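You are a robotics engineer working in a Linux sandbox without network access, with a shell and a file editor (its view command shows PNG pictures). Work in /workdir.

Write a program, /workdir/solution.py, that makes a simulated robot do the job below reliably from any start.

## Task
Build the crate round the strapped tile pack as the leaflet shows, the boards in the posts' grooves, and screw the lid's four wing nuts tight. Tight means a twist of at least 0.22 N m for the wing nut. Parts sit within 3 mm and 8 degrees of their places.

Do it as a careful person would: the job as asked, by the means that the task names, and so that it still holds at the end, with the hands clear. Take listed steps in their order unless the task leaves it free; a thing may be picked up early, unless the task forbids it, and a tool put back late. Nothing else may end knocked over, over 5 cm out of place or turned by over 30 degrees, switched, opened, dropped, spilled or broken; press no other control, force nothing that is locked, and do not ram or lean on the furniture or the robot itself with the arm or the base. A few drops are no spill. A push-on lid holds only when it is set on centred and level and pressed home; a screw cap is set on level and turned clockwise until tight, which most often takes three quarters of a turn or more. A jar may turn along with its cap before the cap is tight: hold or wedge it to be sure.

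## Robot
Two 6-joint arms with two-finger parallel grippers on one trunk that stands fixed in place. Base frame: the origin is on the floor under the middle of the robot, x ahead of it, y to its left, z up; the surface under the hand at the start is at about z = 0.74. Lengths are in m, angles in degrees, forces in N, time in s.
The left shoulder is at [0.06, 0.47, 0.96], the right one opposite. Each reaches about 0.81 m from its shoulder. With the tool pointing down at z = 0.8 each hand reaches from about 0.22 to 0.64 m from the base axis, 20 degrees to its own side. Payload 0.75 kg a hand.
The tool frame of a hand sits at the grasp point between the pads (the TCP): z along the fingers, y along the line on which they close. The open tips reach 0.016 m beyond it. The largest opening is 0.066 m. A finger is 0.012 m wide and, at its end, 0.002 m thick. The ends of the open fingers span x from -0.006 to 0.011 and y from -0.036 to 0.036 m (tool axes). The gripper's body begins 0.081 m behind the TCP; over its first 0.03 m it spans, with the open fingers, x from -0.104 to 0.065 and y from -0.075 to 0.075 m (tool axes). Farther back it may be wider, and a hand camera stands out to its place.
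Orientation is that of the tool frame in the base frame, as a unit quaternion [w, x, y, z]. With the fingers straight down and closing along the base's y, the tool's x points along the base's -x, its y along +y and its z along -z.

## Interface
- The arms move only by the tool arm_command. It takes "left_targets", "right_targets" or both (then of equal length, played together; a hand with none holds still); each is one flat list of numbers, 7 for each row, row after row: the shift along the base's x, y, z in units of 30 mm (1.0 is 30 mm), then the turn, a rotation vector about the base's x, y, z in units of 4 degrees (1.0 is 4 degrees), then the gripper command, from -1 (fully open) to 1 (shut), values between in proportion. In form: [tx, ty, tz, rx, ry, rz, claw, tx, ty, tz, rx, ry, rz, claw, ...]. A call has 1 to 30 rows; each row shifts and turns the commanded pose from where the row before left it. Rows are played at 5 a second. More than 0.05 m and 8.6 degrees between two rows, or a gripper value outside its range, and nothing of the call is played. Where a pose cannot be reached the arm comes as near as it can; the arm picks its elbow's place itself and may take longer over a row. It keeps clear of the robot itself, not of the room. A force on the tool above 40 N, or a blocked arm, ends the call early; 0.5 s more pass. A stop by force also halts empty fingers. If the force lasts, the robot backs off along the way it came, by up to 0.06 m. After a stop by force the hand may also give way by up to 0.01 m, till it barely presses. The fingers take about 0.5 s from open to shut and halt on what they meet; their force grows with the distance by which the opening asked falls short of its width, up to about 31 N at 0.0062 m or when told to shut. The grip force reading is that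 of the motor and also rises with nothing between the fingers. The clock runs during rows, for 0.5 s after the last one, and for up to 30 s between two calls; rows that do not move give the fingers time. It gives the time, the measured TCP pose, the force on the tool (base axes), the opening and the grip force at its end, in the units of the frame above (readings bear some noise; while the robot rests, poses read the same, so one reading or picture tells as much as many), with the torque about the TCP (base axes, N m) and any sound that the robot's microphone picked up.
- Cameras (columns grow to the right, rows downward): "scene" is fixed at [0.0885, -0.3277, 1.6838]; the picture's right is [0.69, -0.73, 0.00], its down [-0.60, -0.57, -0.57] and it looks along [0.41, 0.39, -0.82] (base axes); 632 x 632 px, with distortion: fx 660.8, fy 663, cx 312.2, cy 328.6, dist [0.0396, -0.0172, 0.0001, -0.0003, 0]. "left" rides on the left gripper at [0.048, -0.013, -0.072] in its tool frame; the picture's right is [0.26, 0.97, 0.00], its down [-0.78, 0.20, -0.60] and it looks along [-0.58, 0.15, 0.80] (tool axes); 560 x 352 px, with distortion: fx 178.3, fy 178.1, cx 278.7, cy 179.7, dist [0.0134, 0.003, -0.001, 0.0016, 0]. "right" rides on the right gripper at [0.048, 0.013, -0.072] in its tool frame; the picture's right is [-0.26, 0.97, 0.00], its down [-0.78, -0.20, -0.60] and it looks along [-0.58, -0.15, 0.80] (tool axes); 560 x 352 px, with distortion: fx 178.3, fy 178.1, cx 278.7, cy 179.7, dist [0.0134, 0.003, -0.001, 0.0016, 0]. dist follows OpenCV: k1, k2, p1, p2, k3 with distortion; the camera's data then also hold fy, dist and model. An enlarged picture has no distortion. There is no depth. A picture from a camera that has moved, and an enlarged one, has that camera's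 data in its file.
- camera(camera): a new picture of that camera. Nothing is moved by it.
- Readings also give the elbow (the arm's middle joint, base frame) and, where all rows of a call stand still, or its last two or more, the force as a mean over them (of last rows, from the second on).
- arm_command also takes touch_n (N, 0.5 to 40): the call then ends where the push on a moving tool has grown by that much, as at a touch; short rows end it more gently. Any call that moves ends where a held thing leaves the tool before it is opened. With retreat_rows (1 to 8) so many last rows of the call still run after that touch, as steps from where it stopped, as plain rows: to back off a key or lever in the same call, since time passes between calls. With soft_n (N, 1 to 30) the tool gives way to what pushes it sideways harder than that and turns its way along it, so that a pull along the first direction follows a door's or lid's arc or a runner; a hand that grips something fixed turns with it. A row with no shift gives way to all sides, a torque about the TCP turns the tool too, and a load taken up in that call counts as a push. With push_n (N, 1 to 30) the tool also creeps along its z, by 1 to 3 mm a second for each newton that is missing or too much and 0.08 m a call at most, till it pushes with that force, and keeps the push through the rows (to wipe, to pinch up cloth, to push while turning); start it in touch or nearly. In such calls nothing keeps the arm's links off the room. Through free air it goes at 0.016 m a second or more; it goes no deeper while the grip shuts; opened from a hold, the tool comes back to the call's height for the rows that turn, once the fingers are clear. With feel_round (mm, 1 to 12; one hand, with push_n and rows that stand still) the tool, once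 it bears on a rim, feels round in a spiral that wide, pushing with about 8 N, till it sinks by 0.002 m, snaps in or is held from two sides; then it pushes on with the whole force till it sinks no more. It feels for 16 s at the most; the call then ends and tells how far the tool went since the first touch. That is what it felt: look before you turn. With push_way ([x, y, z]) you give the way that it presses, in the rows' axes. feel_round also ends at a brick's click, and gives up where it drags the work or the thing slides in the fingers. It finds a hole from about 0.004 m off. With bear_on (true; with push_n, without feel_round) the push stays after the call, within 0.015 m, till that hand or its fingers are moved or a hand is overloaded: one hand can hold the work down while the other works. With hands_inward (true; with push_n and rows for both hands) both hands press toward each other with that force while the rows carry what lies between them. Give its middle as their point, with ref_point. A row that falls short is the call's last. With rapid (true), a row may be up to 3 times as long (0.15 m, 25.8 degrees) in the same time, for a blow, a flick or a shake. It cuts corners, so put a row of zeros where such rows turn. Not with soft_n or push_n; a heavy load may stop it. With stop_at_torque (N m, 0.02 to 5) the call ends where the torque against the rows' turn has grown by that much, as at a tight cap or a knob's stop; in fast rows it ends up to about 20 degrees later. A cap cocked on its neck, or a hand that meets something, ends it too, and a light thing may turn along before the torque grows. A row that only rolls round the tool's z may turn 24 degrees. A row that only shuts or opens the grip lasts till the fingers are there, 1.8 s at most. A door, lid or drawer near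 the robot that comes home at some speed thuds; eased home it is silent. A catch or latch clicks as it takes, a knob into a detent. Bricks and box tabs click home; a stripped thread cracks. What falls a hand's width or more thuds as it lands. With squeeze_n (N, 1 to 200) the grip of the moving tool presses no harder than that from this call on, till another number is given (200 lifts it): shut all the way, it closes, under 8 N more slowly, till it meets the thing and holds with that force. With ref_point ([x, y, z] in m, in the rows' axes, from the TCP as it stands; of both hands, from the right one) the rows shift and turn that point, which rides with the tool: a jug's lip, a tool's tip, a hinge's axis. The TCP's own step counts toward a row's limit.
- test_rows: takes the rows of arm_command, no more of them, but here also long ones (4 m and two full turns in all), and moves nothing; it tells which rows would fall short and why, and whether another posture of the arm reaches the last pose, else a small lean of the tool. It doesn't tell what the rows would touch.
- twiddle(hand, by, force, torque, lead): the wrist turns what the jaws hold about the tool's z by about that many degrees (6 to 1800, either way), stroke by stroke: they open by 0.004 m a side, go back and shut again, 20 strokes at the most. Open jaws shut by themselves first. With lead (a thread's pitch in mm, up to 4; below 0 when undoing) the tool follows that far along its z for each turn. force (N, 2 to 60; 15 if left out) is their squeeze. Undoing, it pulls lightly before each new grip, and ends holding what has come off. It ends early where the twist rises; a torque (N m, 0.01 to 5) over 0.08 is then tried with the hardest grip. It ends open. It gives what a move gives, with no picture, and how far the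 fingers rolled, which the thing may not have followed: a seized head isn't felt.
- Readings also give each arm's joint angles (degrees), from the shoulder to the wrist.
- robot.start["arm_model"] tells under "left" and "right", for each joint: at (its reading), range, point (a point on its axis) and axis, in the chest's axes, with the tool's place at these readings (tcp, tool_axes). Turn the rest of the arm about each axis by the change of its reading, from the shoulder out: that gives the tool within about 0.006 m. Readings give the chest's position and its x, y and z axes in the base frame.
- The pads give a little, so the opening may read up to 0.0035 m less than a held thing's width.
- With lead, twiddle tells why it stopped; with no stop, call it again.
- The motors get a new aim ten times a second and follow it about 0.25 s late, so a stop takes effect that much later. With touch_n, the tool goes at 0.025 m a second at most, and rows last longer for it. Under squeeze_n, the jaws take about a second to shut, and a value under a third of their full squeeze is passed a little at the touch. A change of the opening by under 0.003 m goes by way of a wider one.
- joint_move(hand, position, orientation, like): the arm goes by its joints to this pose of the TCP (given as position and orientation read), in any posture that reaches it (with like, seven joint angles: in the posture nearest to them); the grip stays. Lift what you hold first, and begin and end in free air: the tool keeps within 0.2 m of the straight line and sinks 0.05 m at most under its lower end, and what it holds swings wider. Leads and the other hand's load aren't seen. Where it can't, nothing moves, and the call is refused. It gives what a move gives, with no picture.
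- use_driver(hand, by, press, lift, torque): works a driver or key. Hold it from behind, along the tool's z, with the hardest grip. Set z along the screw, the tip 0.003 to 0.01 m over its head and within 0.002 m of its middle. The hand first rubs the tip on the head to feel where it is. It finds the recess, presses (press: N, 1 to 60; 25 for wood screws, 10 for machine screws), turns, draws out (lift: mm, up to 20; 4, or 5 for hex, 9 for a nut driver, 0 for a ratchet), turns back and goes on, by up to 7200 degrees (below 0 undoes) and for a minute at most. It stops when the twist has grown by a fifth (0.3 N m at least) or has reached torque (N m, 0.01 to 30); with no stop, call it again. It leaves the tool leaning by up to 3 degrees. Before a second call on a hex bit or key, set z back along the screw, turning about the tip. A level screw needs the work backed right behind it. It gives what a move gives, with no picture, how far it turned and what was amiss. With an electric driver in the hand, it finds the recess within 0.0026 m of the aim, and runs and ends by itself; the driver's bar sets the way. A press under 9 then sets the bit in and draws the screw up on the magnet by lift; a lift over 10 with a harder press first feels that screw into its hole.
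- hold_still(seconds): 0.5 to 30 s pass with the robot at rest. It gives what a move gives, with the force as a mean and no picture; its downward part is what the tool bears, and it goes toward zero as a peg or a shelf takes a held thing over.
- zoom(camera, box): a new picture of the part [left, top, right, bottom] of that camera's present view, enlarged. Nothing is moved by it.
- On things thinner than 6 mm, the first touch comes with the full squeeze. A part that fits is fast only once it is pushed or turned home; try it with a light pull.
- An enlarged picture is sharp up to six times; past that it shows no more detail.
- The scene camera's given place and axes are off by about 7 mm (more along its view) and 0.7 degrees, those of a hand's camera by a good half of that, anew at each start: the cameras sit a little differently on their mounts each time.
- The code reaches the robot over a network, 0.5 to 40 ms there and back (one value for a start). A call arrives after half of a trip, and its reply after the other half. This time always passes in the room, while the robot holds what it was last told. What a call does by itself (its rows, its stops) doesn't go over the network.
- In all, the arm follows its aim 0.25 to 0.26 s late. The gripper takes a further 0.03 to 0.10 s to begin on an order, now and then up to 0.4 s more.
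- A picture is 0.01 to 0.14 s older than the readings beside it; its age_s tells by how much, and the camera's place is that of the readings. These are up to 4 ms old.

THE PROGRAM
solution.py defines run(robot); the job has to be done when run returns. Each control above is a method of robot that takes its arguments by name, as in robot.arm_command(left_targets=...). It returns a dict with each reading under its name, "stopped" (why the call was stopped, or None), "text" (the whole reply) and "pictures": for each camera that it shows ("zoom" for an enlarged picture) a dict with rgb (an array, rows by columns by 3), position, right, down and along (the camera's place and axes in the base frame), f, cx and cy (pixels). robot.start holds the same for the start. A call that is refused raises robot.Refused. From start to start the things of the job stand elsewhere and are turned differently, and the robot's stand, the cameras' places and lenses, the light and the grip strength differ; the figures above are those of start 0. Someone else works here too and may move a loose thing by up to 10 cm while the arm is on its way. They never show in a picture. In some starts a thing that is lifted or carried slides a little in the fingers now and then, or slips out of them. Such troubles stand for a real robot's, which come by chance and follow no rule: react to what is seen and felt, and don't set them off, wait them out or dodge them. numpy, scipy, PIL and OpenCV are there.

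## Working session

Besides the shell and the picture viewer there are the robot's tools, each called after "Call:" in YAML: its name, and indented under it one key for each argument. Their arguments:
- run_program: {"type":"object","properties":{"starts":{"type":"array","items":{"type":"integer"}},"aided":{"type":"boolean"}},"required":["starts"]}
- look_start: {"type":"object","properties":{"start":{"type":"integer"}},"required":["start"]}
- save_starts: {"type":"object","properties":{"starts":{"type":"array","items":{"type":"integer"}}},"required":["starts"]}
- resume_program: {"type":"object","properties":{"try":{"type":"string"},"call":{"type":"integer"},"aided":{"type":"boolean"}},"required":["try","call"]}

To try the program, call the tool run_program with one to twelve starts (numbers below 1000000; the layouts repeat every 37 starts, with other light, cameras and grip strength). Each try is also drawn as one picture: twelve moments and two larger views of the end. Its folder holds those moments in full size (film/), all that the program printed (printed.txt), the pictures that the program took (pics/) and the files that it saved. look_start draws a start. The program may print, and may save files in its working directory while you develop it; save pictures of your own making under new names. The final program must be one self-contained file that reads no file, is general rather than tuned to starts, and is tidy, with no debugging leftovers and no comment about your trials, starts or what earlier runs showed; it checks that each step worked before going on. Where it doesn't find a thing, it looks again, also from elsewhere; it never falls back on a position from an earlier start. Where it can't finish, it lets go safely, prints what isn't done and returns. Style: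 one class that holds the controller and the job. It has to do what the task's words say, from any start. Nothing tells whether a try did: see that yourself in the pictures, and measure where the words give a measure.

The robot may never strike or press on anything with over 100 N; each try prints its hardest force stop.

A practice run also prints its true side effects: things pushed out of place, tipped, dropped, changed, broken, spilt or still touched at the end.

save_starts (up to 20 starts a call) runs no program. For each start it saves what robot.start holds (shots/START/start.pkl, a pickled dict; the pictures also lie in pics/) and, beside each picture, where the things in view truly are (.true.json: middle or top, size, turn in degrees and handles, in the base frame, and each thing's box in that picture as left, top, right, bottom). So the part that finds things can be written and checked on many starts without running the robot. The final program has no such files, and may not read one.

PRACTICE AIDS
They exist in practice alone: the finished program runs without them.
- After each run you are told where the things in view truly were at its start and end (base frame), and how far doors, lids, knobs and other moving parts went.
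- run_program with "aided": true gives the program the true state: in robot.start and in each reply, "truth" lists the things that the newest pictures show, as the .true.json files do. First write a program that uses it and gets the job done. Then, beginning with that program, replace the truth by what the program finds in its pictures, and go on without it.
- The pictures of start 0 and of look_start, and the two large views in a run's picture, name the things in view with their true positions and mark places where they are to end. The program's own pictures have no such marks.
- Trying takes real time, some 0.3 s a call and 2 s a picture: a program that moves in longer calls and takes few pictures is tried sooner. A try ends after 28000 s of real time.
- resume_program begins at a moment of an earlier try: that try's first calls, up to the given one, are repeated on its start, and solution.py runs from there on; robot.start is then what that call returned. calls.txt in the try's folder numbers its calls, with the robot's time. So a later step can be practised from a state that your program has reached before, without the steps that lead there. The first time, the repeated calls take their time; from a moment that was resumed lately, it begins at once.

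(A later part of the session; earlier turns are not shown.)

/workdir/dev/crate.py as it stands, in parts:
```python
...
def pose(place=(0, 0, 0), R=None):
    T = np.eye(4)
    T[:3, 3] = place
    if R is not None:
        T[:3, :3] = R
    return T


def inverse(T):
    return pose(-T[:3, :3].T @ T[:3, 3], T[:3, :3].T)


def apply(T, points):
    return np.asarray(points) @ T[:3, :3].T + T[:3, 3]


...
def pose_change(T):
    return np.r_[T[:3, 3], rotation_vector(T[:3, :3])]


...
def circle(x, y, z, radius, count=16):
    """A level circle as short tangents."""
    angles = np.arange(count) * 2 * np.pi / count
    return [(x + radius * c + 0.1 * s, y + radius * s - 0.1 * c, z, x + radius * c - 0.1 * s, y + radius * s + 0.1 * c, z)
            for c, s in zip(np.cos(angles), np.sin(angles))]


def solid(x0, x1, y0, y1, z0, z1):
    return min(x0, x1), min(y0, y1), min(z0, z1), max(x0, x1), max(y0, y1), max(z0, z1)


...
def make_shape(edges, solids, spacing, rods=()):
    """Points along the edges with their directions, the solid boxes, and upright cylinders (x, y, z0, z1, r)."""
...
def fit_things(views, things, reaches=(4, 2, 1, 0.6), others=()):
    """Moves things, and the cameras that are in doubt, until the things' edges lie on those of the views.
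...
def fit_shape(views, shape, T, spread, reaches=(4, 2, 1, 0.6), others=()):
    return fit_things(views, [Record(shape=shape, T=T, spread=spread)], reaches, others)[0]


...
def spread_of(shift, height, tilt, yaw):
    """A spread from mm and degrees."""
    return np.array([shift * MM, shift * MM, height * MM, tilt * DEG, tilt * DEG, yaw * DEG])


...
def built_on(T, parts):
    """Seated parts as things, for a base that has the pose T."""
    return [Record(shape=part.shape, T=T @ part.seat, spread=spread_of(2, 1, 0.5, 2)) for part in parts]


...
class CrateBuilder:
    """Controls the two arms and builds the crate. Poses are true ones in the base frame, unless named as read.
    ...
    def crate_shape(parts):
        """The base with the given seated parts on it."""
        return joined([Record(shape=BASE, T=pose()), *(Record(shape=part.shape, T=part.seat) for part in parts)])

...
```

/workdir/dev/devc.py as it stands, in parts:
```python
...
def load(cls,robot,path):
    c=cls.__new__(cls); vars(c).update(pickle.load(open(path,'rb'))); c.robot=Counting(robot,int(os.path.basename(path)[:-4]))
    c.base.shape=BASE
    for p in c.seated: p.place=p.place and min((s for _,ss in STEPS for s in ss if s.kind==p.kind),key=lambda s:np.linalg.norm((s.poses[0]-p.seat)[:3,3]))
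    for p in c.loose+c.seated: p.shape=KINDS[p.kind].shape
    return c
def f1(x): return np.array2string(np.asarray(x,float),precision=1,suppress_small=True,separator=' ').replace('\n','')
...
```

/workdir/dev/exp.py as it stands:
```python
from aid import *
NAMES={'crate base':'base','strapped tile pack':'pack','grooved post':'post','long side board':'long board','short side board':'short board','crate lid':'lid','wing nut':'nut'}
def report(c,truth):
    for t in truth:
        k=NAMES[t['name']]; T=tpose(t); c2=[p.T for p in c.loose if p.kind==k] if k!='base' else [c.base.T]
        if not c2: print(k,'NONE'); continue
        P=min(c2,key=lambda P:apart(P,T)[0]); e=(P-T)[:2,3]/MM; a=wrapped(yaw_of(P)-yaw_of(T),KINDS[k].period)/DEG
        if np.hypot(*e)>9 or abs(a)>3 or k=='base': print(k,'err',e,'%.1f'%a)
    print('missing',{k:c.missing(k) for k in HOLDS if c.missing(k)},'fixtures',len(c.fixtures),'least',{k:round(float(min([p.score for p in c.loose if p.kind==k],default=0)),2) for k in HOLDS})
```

View /workdir/dev/b.png

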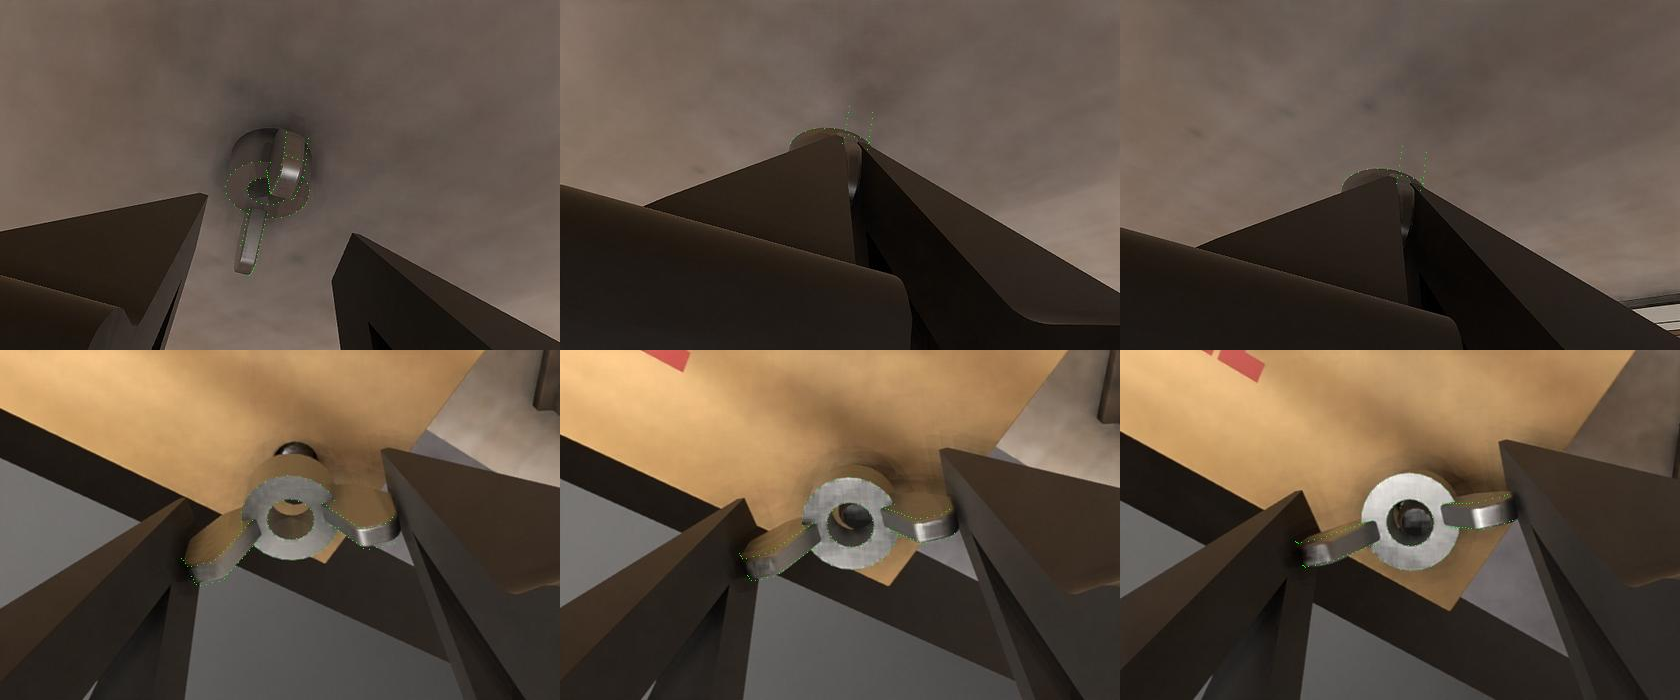

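View /workdir/dev/a.png

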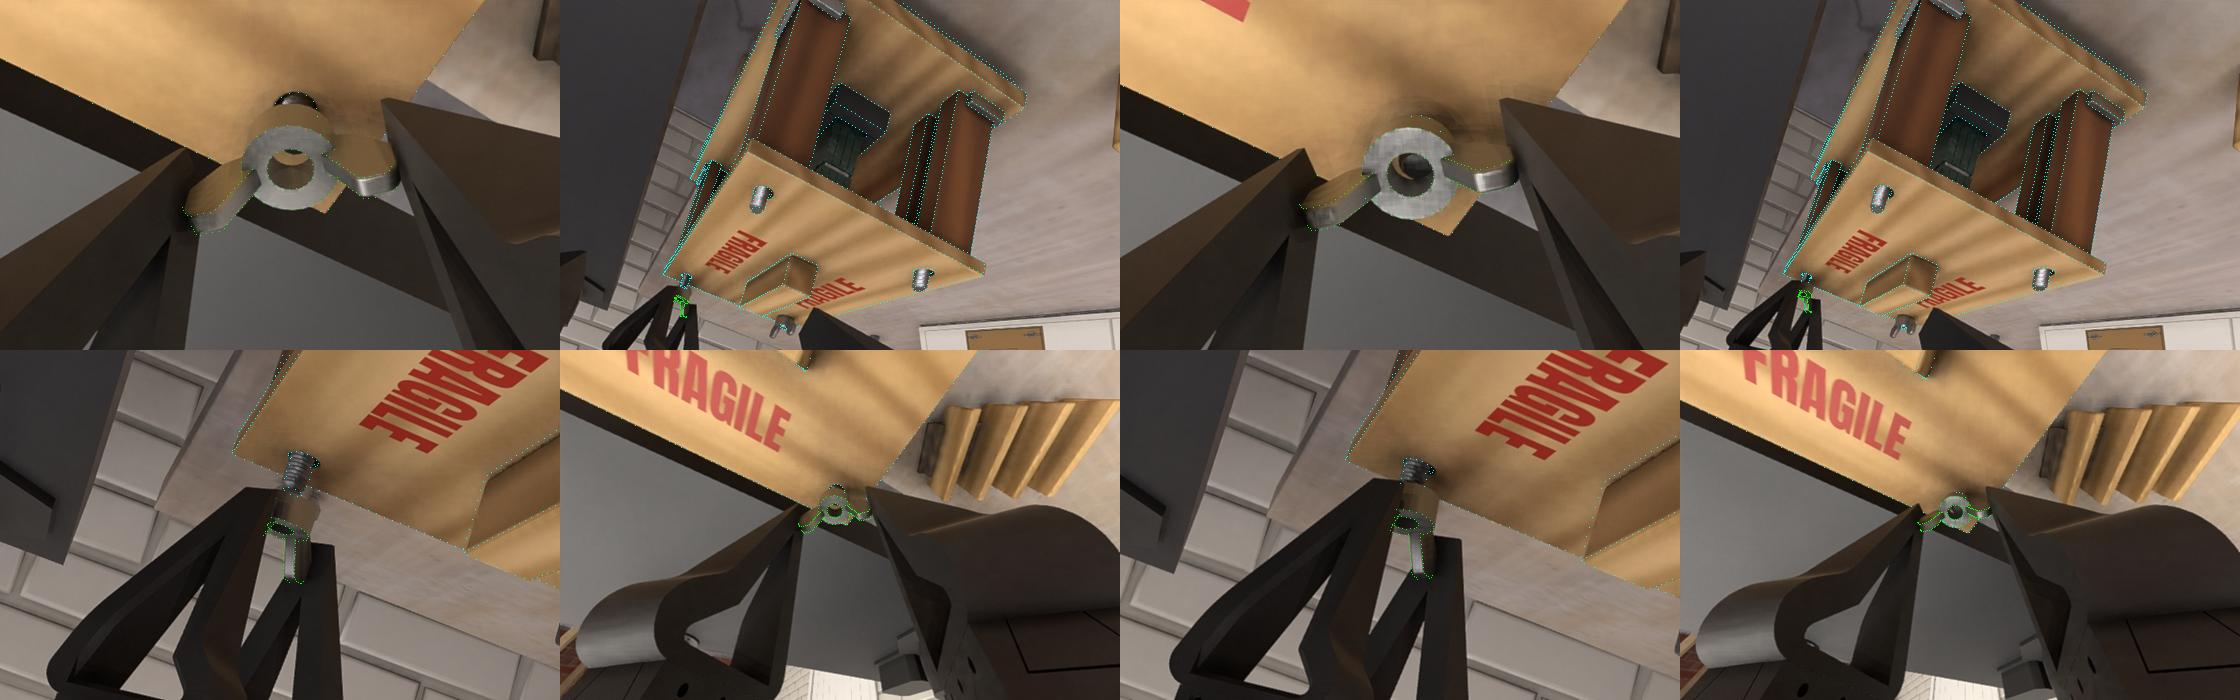

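```bash
cd /workdir/runs; awk '$1>=185 && $1<=215' 043_start1/log.txt | grep -v " over" | cut -c1-200; ls 043_start*/ms | tr '\n' ' '; grep -n "def slim" -A8 ../dev/aid.py; grep -n "def fat\|def draw" -A8 ../dev/aid.py; grep -h "^[0-9]* [0-9]*s grip" 04[23]*/log.txt | awk -F/ '{print $NF}' | sort -n | uniq -c | awk '{printf "%s:%s ", $2,$1}' | cut -c1-600
```

```text
185 238s grip left [ 0.3 -0.5  0.5][-0.3 -0.1  0.1] 0.80/0.55/158
189 247s grip left [ 0.1 -0.5  0.1][-0.2 -0.1  0.1] 0.78/0.62/156
192 247s measure [0.  0.2 0.6][ 0.1  0.1 -0. ] 0.67/2501 | [ 0.  -0.4 -0. ][-0.2 -0.   0.1] 0.78/600 cam [0. 0. 0.][0. 0. 0.]
192 247s align [[-0.6 -1.  17.4]]
196 253s grip left [-0.  -0.4  0. ][-0.2  0.   0.1] 0.80/0.67/156
199 253s measure [0.3 0.2 0.9][ 0.1  0.  -0. ] 0.67/2457 | [ 0.1 -0.4 -0. ][-0.2 -0.   0.2] 0.77/628 cam [0. 0. 0.][0. 0. 0.]
199 253s align [[ 0.1 -0.5  6.1]]
201 256s grip left [-0.1 -0.4  0. ][-0.2  0.   0.1] 0.81/0.70/156
204 256s measure [ 0.4 -0.   1.1][ 0.  0. -0.] 0.67/2420 | [ 0.1 -0.4 -0. ][-0.2 -0.   0.2] 0.80/655 cam [0. 0. 0.][0. 0. 0.]
204 256s align [[-0.1 -0.7 -5.7]]
205 259s down [-0.   0.3  1.2]
206 261s down [-0.5 -0.1 -0.2]
209 272s down [ 2.5 -2.6  8.6]
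210 277s TROUBLE the post sticks on its way down ['<lambda>', 'fill_seat', 'let_down']
214 291s grip left [ 1.3 -0.2  0.7][ 0.1 -0.7  0.2] 0.75/0.40/152
043_start1/ms: 114.pkl 122.pkl 127.pkl 134.pkl 152.pkl 160.pkl 165.pkl 174.pkl 192.pkl 199.pkl 204.pkl 240.pkl 251.pkl 258.pkl 263.pkl 272.pkl 290.pkl 297.pkl 302.pkl 311.pkl 327.pkl 337.pkl 342.pkl 351.pkl 370.pkl 382.pkl 389.pkl 395.pkl 403.pkl 444.pkl 451.pkl 456.pkl 461.pkl 528.pkl  043_start11/ms: 156.pkl 164.pkl 170.pkl 175.pkl 182.pkl 188.pkl 195.pkl 211.pkl 218.pkl 223.pkl 232.pkl 250.pkl 256.pkl 261.pkl 270.pkl 288.pkl 296.pkl 301.pkl 310.pkl 347.pkl 356.pkl 361.pkl 370.pkl 387.pkl 399.pkl 405.pkl 412.pkl 419.pkl 427.pkl 446.pkl 452.pkl 457.pkl 462.pkl 533.pkl 552.pkl 558.pkl 563.pkl 568.pkl 635.pkl  043_start13/ms: 236.pkl 243.pkl 248.pkl 255.pkl 274.pkl 281.pkl 286.pkl 295.pkl 312.pkl 318.pkl 323.pkl 332.pkl 348.pkl 354.pkl 359.pkl 365.pkl 371.pkl 380.pkl 419.pkl 424.pkl 429.pkl 438.pkl 461.pkl 469.pkl 475.pkl 487.pkl 494.pkl 502.pkl 518.pkl 525.pkl 530.pkl 535.pkl 603.pkl 621.pkl 629.pkl 634.pkl 639.pkl 707.pkl 860.pkl 881.pkl 904.pkl 930.pkl  043_start26/ms: 253.pkl 262.pkl 267.pkl 274.pkl 291.pkl 298.pkl 303.pkl 312.pkl 330.pkl 336.pkl 341.pkl 350.pkl 367.pkl 377.pkl 382.pkl 391.pkl 427.pkl 434.pkl 439.pkl 448.pkl 467.pkl 474.pkl 480.pkl 488.pkl 506.pkl 515.pkl 520.pkl 525.pkl 594.pkl 611.pkl 619.pkl 624.pkl 633.pkl 639.pkl 17:def slim(v): return Record(**{k:x for k,x in vars(v).items() if k not in('lab','gx','gy')})
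18-def fat(s):
19-    v=make_view(dict(rgb=s.rgb,f=s.focal,cx=s.middle[0],cy=s.middle[1]),s.camera); vars(v).update(vars(s)); return v
20-def rect(view,T,u0,u1,v0,v1,s=4,grid=10,ax=(0,1),at=0):
21-    """plane of frame T spanned by axes ax, third coordinate = at (mm)"""
22-    U,V=np.meshgrid(np.arange(u0,u1,1/s),np.arange(v1,v0,-1/s)); P=np.full(U.shape+(3,),float(at)); P[...,ax[0]]=U; P[...,ax[1]]=V
23-    uv=pixels(view,apply(inverse(view.camera)@T,P*MM)).astype(np.float32)
24-    im=cv2.remap(view.rgb,uv,None,cv2.INTER_CUBIC)
25-    if grid:
6:def draw(view,shape,T,img=None,col=(0,255,0),others=(),scale=1):
7-    im=cv2.resize(view.rgb,None,fx=scale,fy=scale,interpolation=cv2.INTER_CUBIC) if img is None else img
8-    for u in seen_edges(view,shape,T,others).uv: cv2.circle(im,tuple(np.round((u+.5)*scale-.5).astype(int).tolist()),0 if scale<2 else 1,col,-1)
9-    return im
10-def save(name,ims,n):
11-    h=max(i.shape[0] for i in ims); w=max(i.shape[1] for i in ims)
12-    o=np.zeros((h*((len(ims)+n-1)//n),w*n,3),np.uint8)
13-    for k,i in enumerate(ims): o[h*(k//n):h*(k//n)+i.shape[0],w*(k%n):w*(k%n)+i.shape[1]]=i
14-    Image.fromarray(o).save(name)
--
18:def fat(s):
19-    v=make_view(dict(rgb=s.rgb,f=s.focal,cx=s.middle[0],cy=s.middle[1]),s.camera); vars(v).update(vars(s)); return v
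20-def rect(view,T,u0,u1,v0,v1,s=4,grid=10,ax=(0,1),at=0):
21-    """plane of frame T spanned by axes ax, third coordinate = at (mm)"""
22-    U,V=np.meshgrid(np.arange(u0,u1,1/s),np.arange(v1,v0,-1/s)); P=np.full(U.shape+(3,),float(at)); P[...,ax[0]]=U; P[...,ax[1]]=V
23-    uv=pixels(view,apply(inverse(view.camera)@T,P*MM)).astype(np.float32)
24-    im=cv2.remap(view.rgb,uv,None,cv2.INTER_CUBIC)
25-    if grid:
26-        for u in range(int(np.ceil(u0/grid))*grid,int(u1),grid):
21:3 22:1 26:2 29:2 34:1 35:1 86:3 87:2 88:2 89:2 90:3 91:6 92:6 93:2 94:5 95:5 96:3 97:8 98:6 99:4 100:14 101:5 102:4 103:9 104:9 105:9 106:11 107:5 108:10 109:7 110:6 111:7 112:6 113:5 114:4 115:118 116:5 117:5 118:9 119:3 120:7 121:8 122:7 123:2 124:5 125:3 126:11 127:3 128:7 129:9 130:5 131:2 132:10 133:10 134:5 135:4 136:5 137:5 138:2 139:2 140:1 142:2 143:1 144:4 145:2 146:4 147:1 149:12 150:2 151:6 152:8 153:5 154:1 155:12 156:5 157:8 158:2 159:2 160:11 161:21 163:17 164:11 165:20 166:12 167:6 168:4 169:2 172:1 173:2 174:1 176:1 178:2 179:1 180:4 181:5 188:4 191:2 193:2 194:1 195:4 196:
```

```bash
cd /workdir/dev; cat > t_rod.py <<'E'
from devc import *
import glob
posts=[Record(shape=KINDS['post'].shape,seat=s.poses[0]) for s in STEPS[1][1]]
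lid=Record(shape=KINDS['lid'].shape,seat=STEPS[4][1][0].poses[0])
def rodshape():
    return make_shape(circle(0,0,151,3,24),[solid(-2.6,2.6,-2.6,2.6,140,150.9)],1,[(0,0,140,149.5,3.7)])
ROD=rodshape()
for f in sorted(glob.glob('../runs/043_start*/ms/*.pkl'),key=lambda f:(f.split('/')[2],int(f.split('/')[-1][:-4]))):
    d=pickle.load(open(f,'rb')); th=d['things']
    if th[1].shape.high[2]>0.021: continue
    views=[fat(v) for v in d['views']]; start=th[0].T
    R=(4,2,1,0.6,0.4)
    base,fit=fit_things(views,th,R,d['others'])
    p=apply(inverse(base.T),fit.T[:3,3]); c=min(CORNERS,key=lambda c:np.hypot(*(p[:2]/MM-c))); c=np.array([*c,0])*MM
    o=[f[12:].replace('/ms/',' '),'z %.1f'%(p[2]/MM),'rigid',f1((p-c)[:2]/MM)]
    shape=CrateBuilder.crate_shape(posts)
    b,fi,l=fit_things(views,[Record(shape=shape,T=start,spread=th[0].spread),th[1],*built_on(start,[lid])],R,d['others'])
    o+=['| sep',f1((apply(inverse(b.T),fi.T[:3,3])-c)[:2]/MM),'lid',f1(pose_change(inverse(b.T@lid.seat)@l.T)[[0,1,2,5]]/[MM,MM,MM,DEG])]
    r=fit_shape(b.views,ROD,b.T@pose(c),spread_of(1,0.3,0.1,0.1),(1.5,0.8,0.4),[fi,l])
    o+=['| rod',f1(apply(inverse(r.T),fi.T[:3,3])[:2]/MM),'%.2f/%d'%(r.score,r.count)]
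    print(*o)
E
python3 t_rod.py
```

```text
start1 444.pkl z 168.7 rigid [-1.8 -2.4] | sep [-1.8 -1.9] lid [-0.3  0.9 -0.2 -0.3] | rod [-1.7 -1.2] 0.55/90
start1 451.pkl z 154.8 rigid [0.3 0.2] | sep [0.2 0.7] lid [-0.3  0.9 -0.3 -0.3] | rod [0.2 0.7] 0.48/40
start1 456.pkl z 148.2 rigid [-0.2 -0.7] | sep [-0.3 -0. ] lid [-0.4  1.  -0.3 -0.2] | rod [-0.3 -0. ] 0.24/8
start1 461.pkl z 148.1 rigid [ 0.3 -0.9] | sep [ 0.1 -0.2] lid [-0.3  1.  -0.3 -0.3] | rod [ 0.1 -0.2] 0.00/0
start1 528.pkl z 140.2 rigid [ 1.7 -3.7] | sep [ 1.8 -3.1] lid [-0.2  0.8 -0.2 -0.1] | rod [ 2.  -2.9] 0.38/102
start11 446.pkl z 168.9 rigid [1.8 0.9] | sep [1.2 2. ] lid [-0.5  1.1  0.1  0. ] | rod [1.4 2. ] 0.38/94
start11 452.pkl z 155.0 rigid [ 0.1 -0.2] | sep [-0.7  0.9] lid [-0.7  1.1  0.3  0. ] | rod [-0.6  0.9] 0.33/60
start11 457.pkl z 148.3 rigid [ 0.6 -1.1] | sep [-0.3  0.1] lid [-0.8  1.2  0.4  0. ] | rod [-0.3  0.1] 0.32/10
start11 462.pkl z 147.4 rigid [ 0.2 -0.6] | sep [-1.2  0.8] lid [-2.   1.9  1.5 -0.1] | rod [-1.2  0.8] 0.30/4
start11 533.pkl z 140.4 rigid [ 0.6 -0.9] | sep [-0.1 -0.1] lid [-0.6  0.9  0.1  0.1] | rod [ 0.1 -0.1] 0.50/68
start11 552.pkl z 169.1 rigid [0.7 0.1] | sep [0.4 1. ] lid [-0.3  0.9 -0.1  0.1] | rod [0.1 1.9] 0.36/100
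start11 558.pkl z 155.7 rigid [-0.2 -0.1] | sep [-0.9  0.7] lid [-0.8  0.7  0.3  0.1] | rod [-0.9  0.7] 0.39/64
start11 563.pkl z 148.0 rigid [ 0.6 -1.1] | sep [-0.2 -0.4] lid [-0.7  0.7  0.4  0.1] | rod [-0.1 -0.3] 0.26/10
start11 568.pkl z 147.0 rigid [ 0.5 -0.9] | sep [-0.2 -0.3] lid [-0.7  0.6  0.3  0.1] | rod [-0.2 -0.2] 0.18/8
start11 635.pkl z 140.3 rigid [ 0.5 -0.7] | sep [ 0.  -0.1] lid [-0.5  0.7  0.1  0.1] | rod [ 0.1 -0.2] 0.62/70
start13 518.pkl z 167.5 rigid [4.4 0.7] | sep [3.9 0.8] lid [-0.2  0.2 -0.8 -0.2] | rod [4.  0.8] 0.40/64
start13 525.pkl z 157.0 rigid [-0.1 -0.4] | sep [-0.6 -0.3] lid [-0.2  0.1 -0.8 -0.2] | rod [-0.6 -0.3] 0.29/64
start13 530.pkl z 147.6 rigid [ 0.4 -1.2] | sep [-0.  -1.2] lid [-0.2  0.1 -0.9 -0.2] | rod [-0.  -1.2] 0.35/6
start13 535.pkl z 146.9 rigid [ 0.7 -1. ] | sep [ 1.  -1.6] lid [ 0.1 -0.2 -1.1 -0. ] | rod [ 1.  -1.6] 0.21/4
start13 603.pkl z 140.3 rigid [ 0.5 -1.1] | sep [ 0.5 -0.8] lid [ 0.1  0.3 -0.7  0. ] | rod [0.3 0.1] 0.50/74
start13 621.pkl z 169.8 rigid [1.3 1.7] | sep [0.8 2.7] lid [-0.4  1.   0.1 -0.1] | rod [-0.1  2. ] 0.41/92
start13 629.pkl z 156.1 rigid [-0.  -0.5] | sep [-0.7  0.7] lid [-0.5  1.1  0.4 -0.1] | rod [-0.6  0.7] 0.36/64
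start13 634.pkl z 147.9 rigid [ 0.5 -1.2] | sep [-0.4  0.2] lid [-0.8  1.2  0.6 -0.1] | rod [-0.3  0.2] 0.35/10
start13 639.pkl z 147.0 rigid [ 0.4 -1.3] | sep [-0.3 -0. ] lid [-0.7  1.1  0.7 -0.1] | rod [-0.4 -0.1] 0.19/8
start13 707.pkl z 139.3 rigid [ 0.9 -0.7] | sep [ 0.1 -0.2] lid [ 4.1 -5.9 -2.2 -5.1] | rod [0.4 0.5] 0.56/84
start13 860.pkl z 140.9 rigid [1.4 3.5] | sep [0.6 4.8] lid [-0.8  1.1  0.5 -0.1] | rod [0.3 4.4] 0.48/96
start13 881.pkl z 139.8 rigid [-0.9 -0.1] | sep [-0.6  0.7] lid [ 1.9  1.2  0.3 -0.3] | rod [-0.1 -0.3] 0.55/100
start13 904.pkl z 140.4 rigid [-0.8  1.3] | sep [-1.4 -0.1] lid [-0.2 -0.4 -0.   1.5] | rod [-0.3 -0.3] 0.61/48
start13 930.pkl z 138.7 rigid [ 0.  -2.9] | sep [-0.8 -2.2] lid [-0.4  0.9 -0.1 -0.2] | rod [-0.8 -2.2] 0.60/104
start26 506.pkl z 164.6 rigid [-0.3 -0.9] | sep [ 0.3 -1.6] lid [ 0.5 -0.8 -0.1 -0.1] | rod [-0.2 -1.7] 0.31/72
start26 515.pkl z 156.8 rigid [-0.4  0.4] | sep [ 0.1 -0.3] lid [ 0.5 -0.8 -0.  -0.1] | rod [ 0.1 -0.3] 0.43/64
start26 520.pkl z 148.3 rigid [-0.   0.8] | sep [0.4 0.2] lid [ 0.5 -0.8 -0.  -0.1] | rod [0.4 0.2] 0.34/10
start26 525.pkl z 147.4 rigid [0.  0.5] | sep [ 0.7 -0.6] lid [ 0.8 -1.1  0.3 -0. ] | rod [ 0.7 -0.7] 0.16/8
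start26 594.pkl z 140.6 rigid [-0.2  0.7] | sep [ 0.  -0.2] lid [ 0.3 -1.  -0.3 -0.1] | rod [-0.  -0.1] 0.64/64
start26 611.pkl z 168.8 rigid [-0.9 -0.8] | sep [-0.5 -1.6] lid [ 0.3 -1.  -0.  -0. ] | rod [-0.5 -1.6] 0.28/100
start26 619.pkl z 155.3 rigid [0.5 0.1] | sep [ 1.  -0.7] lid [ 0.4 -0.9  0.  -0. ] | rod [ 0.9 -0.7] 0.27/64
start26 624.pkl z 150.8 rigid [0.9 0.1] | sep [ 1.3 -0.9] lid [ 0.3 -1.  -0.1 -0.1] | rod [ 1.2 -0.9] 0.35/10
start26 633.pkl z 156.3 rigid [ 0.2 -0.6] | sep [ 0.4 -1.4] lid [ 0.2 -1.  -0.1 -0. ] | rod [ 0.3 -1.4] 0.23/64
start26 639.pkl z 150.9 rigid [ 0.5 -0.5] | sep [ 0.7 -1.4] lid [ 0.2 -1.  -0.1 -0.1] | rod [ 0.7 -1.4] 0.37/12
```

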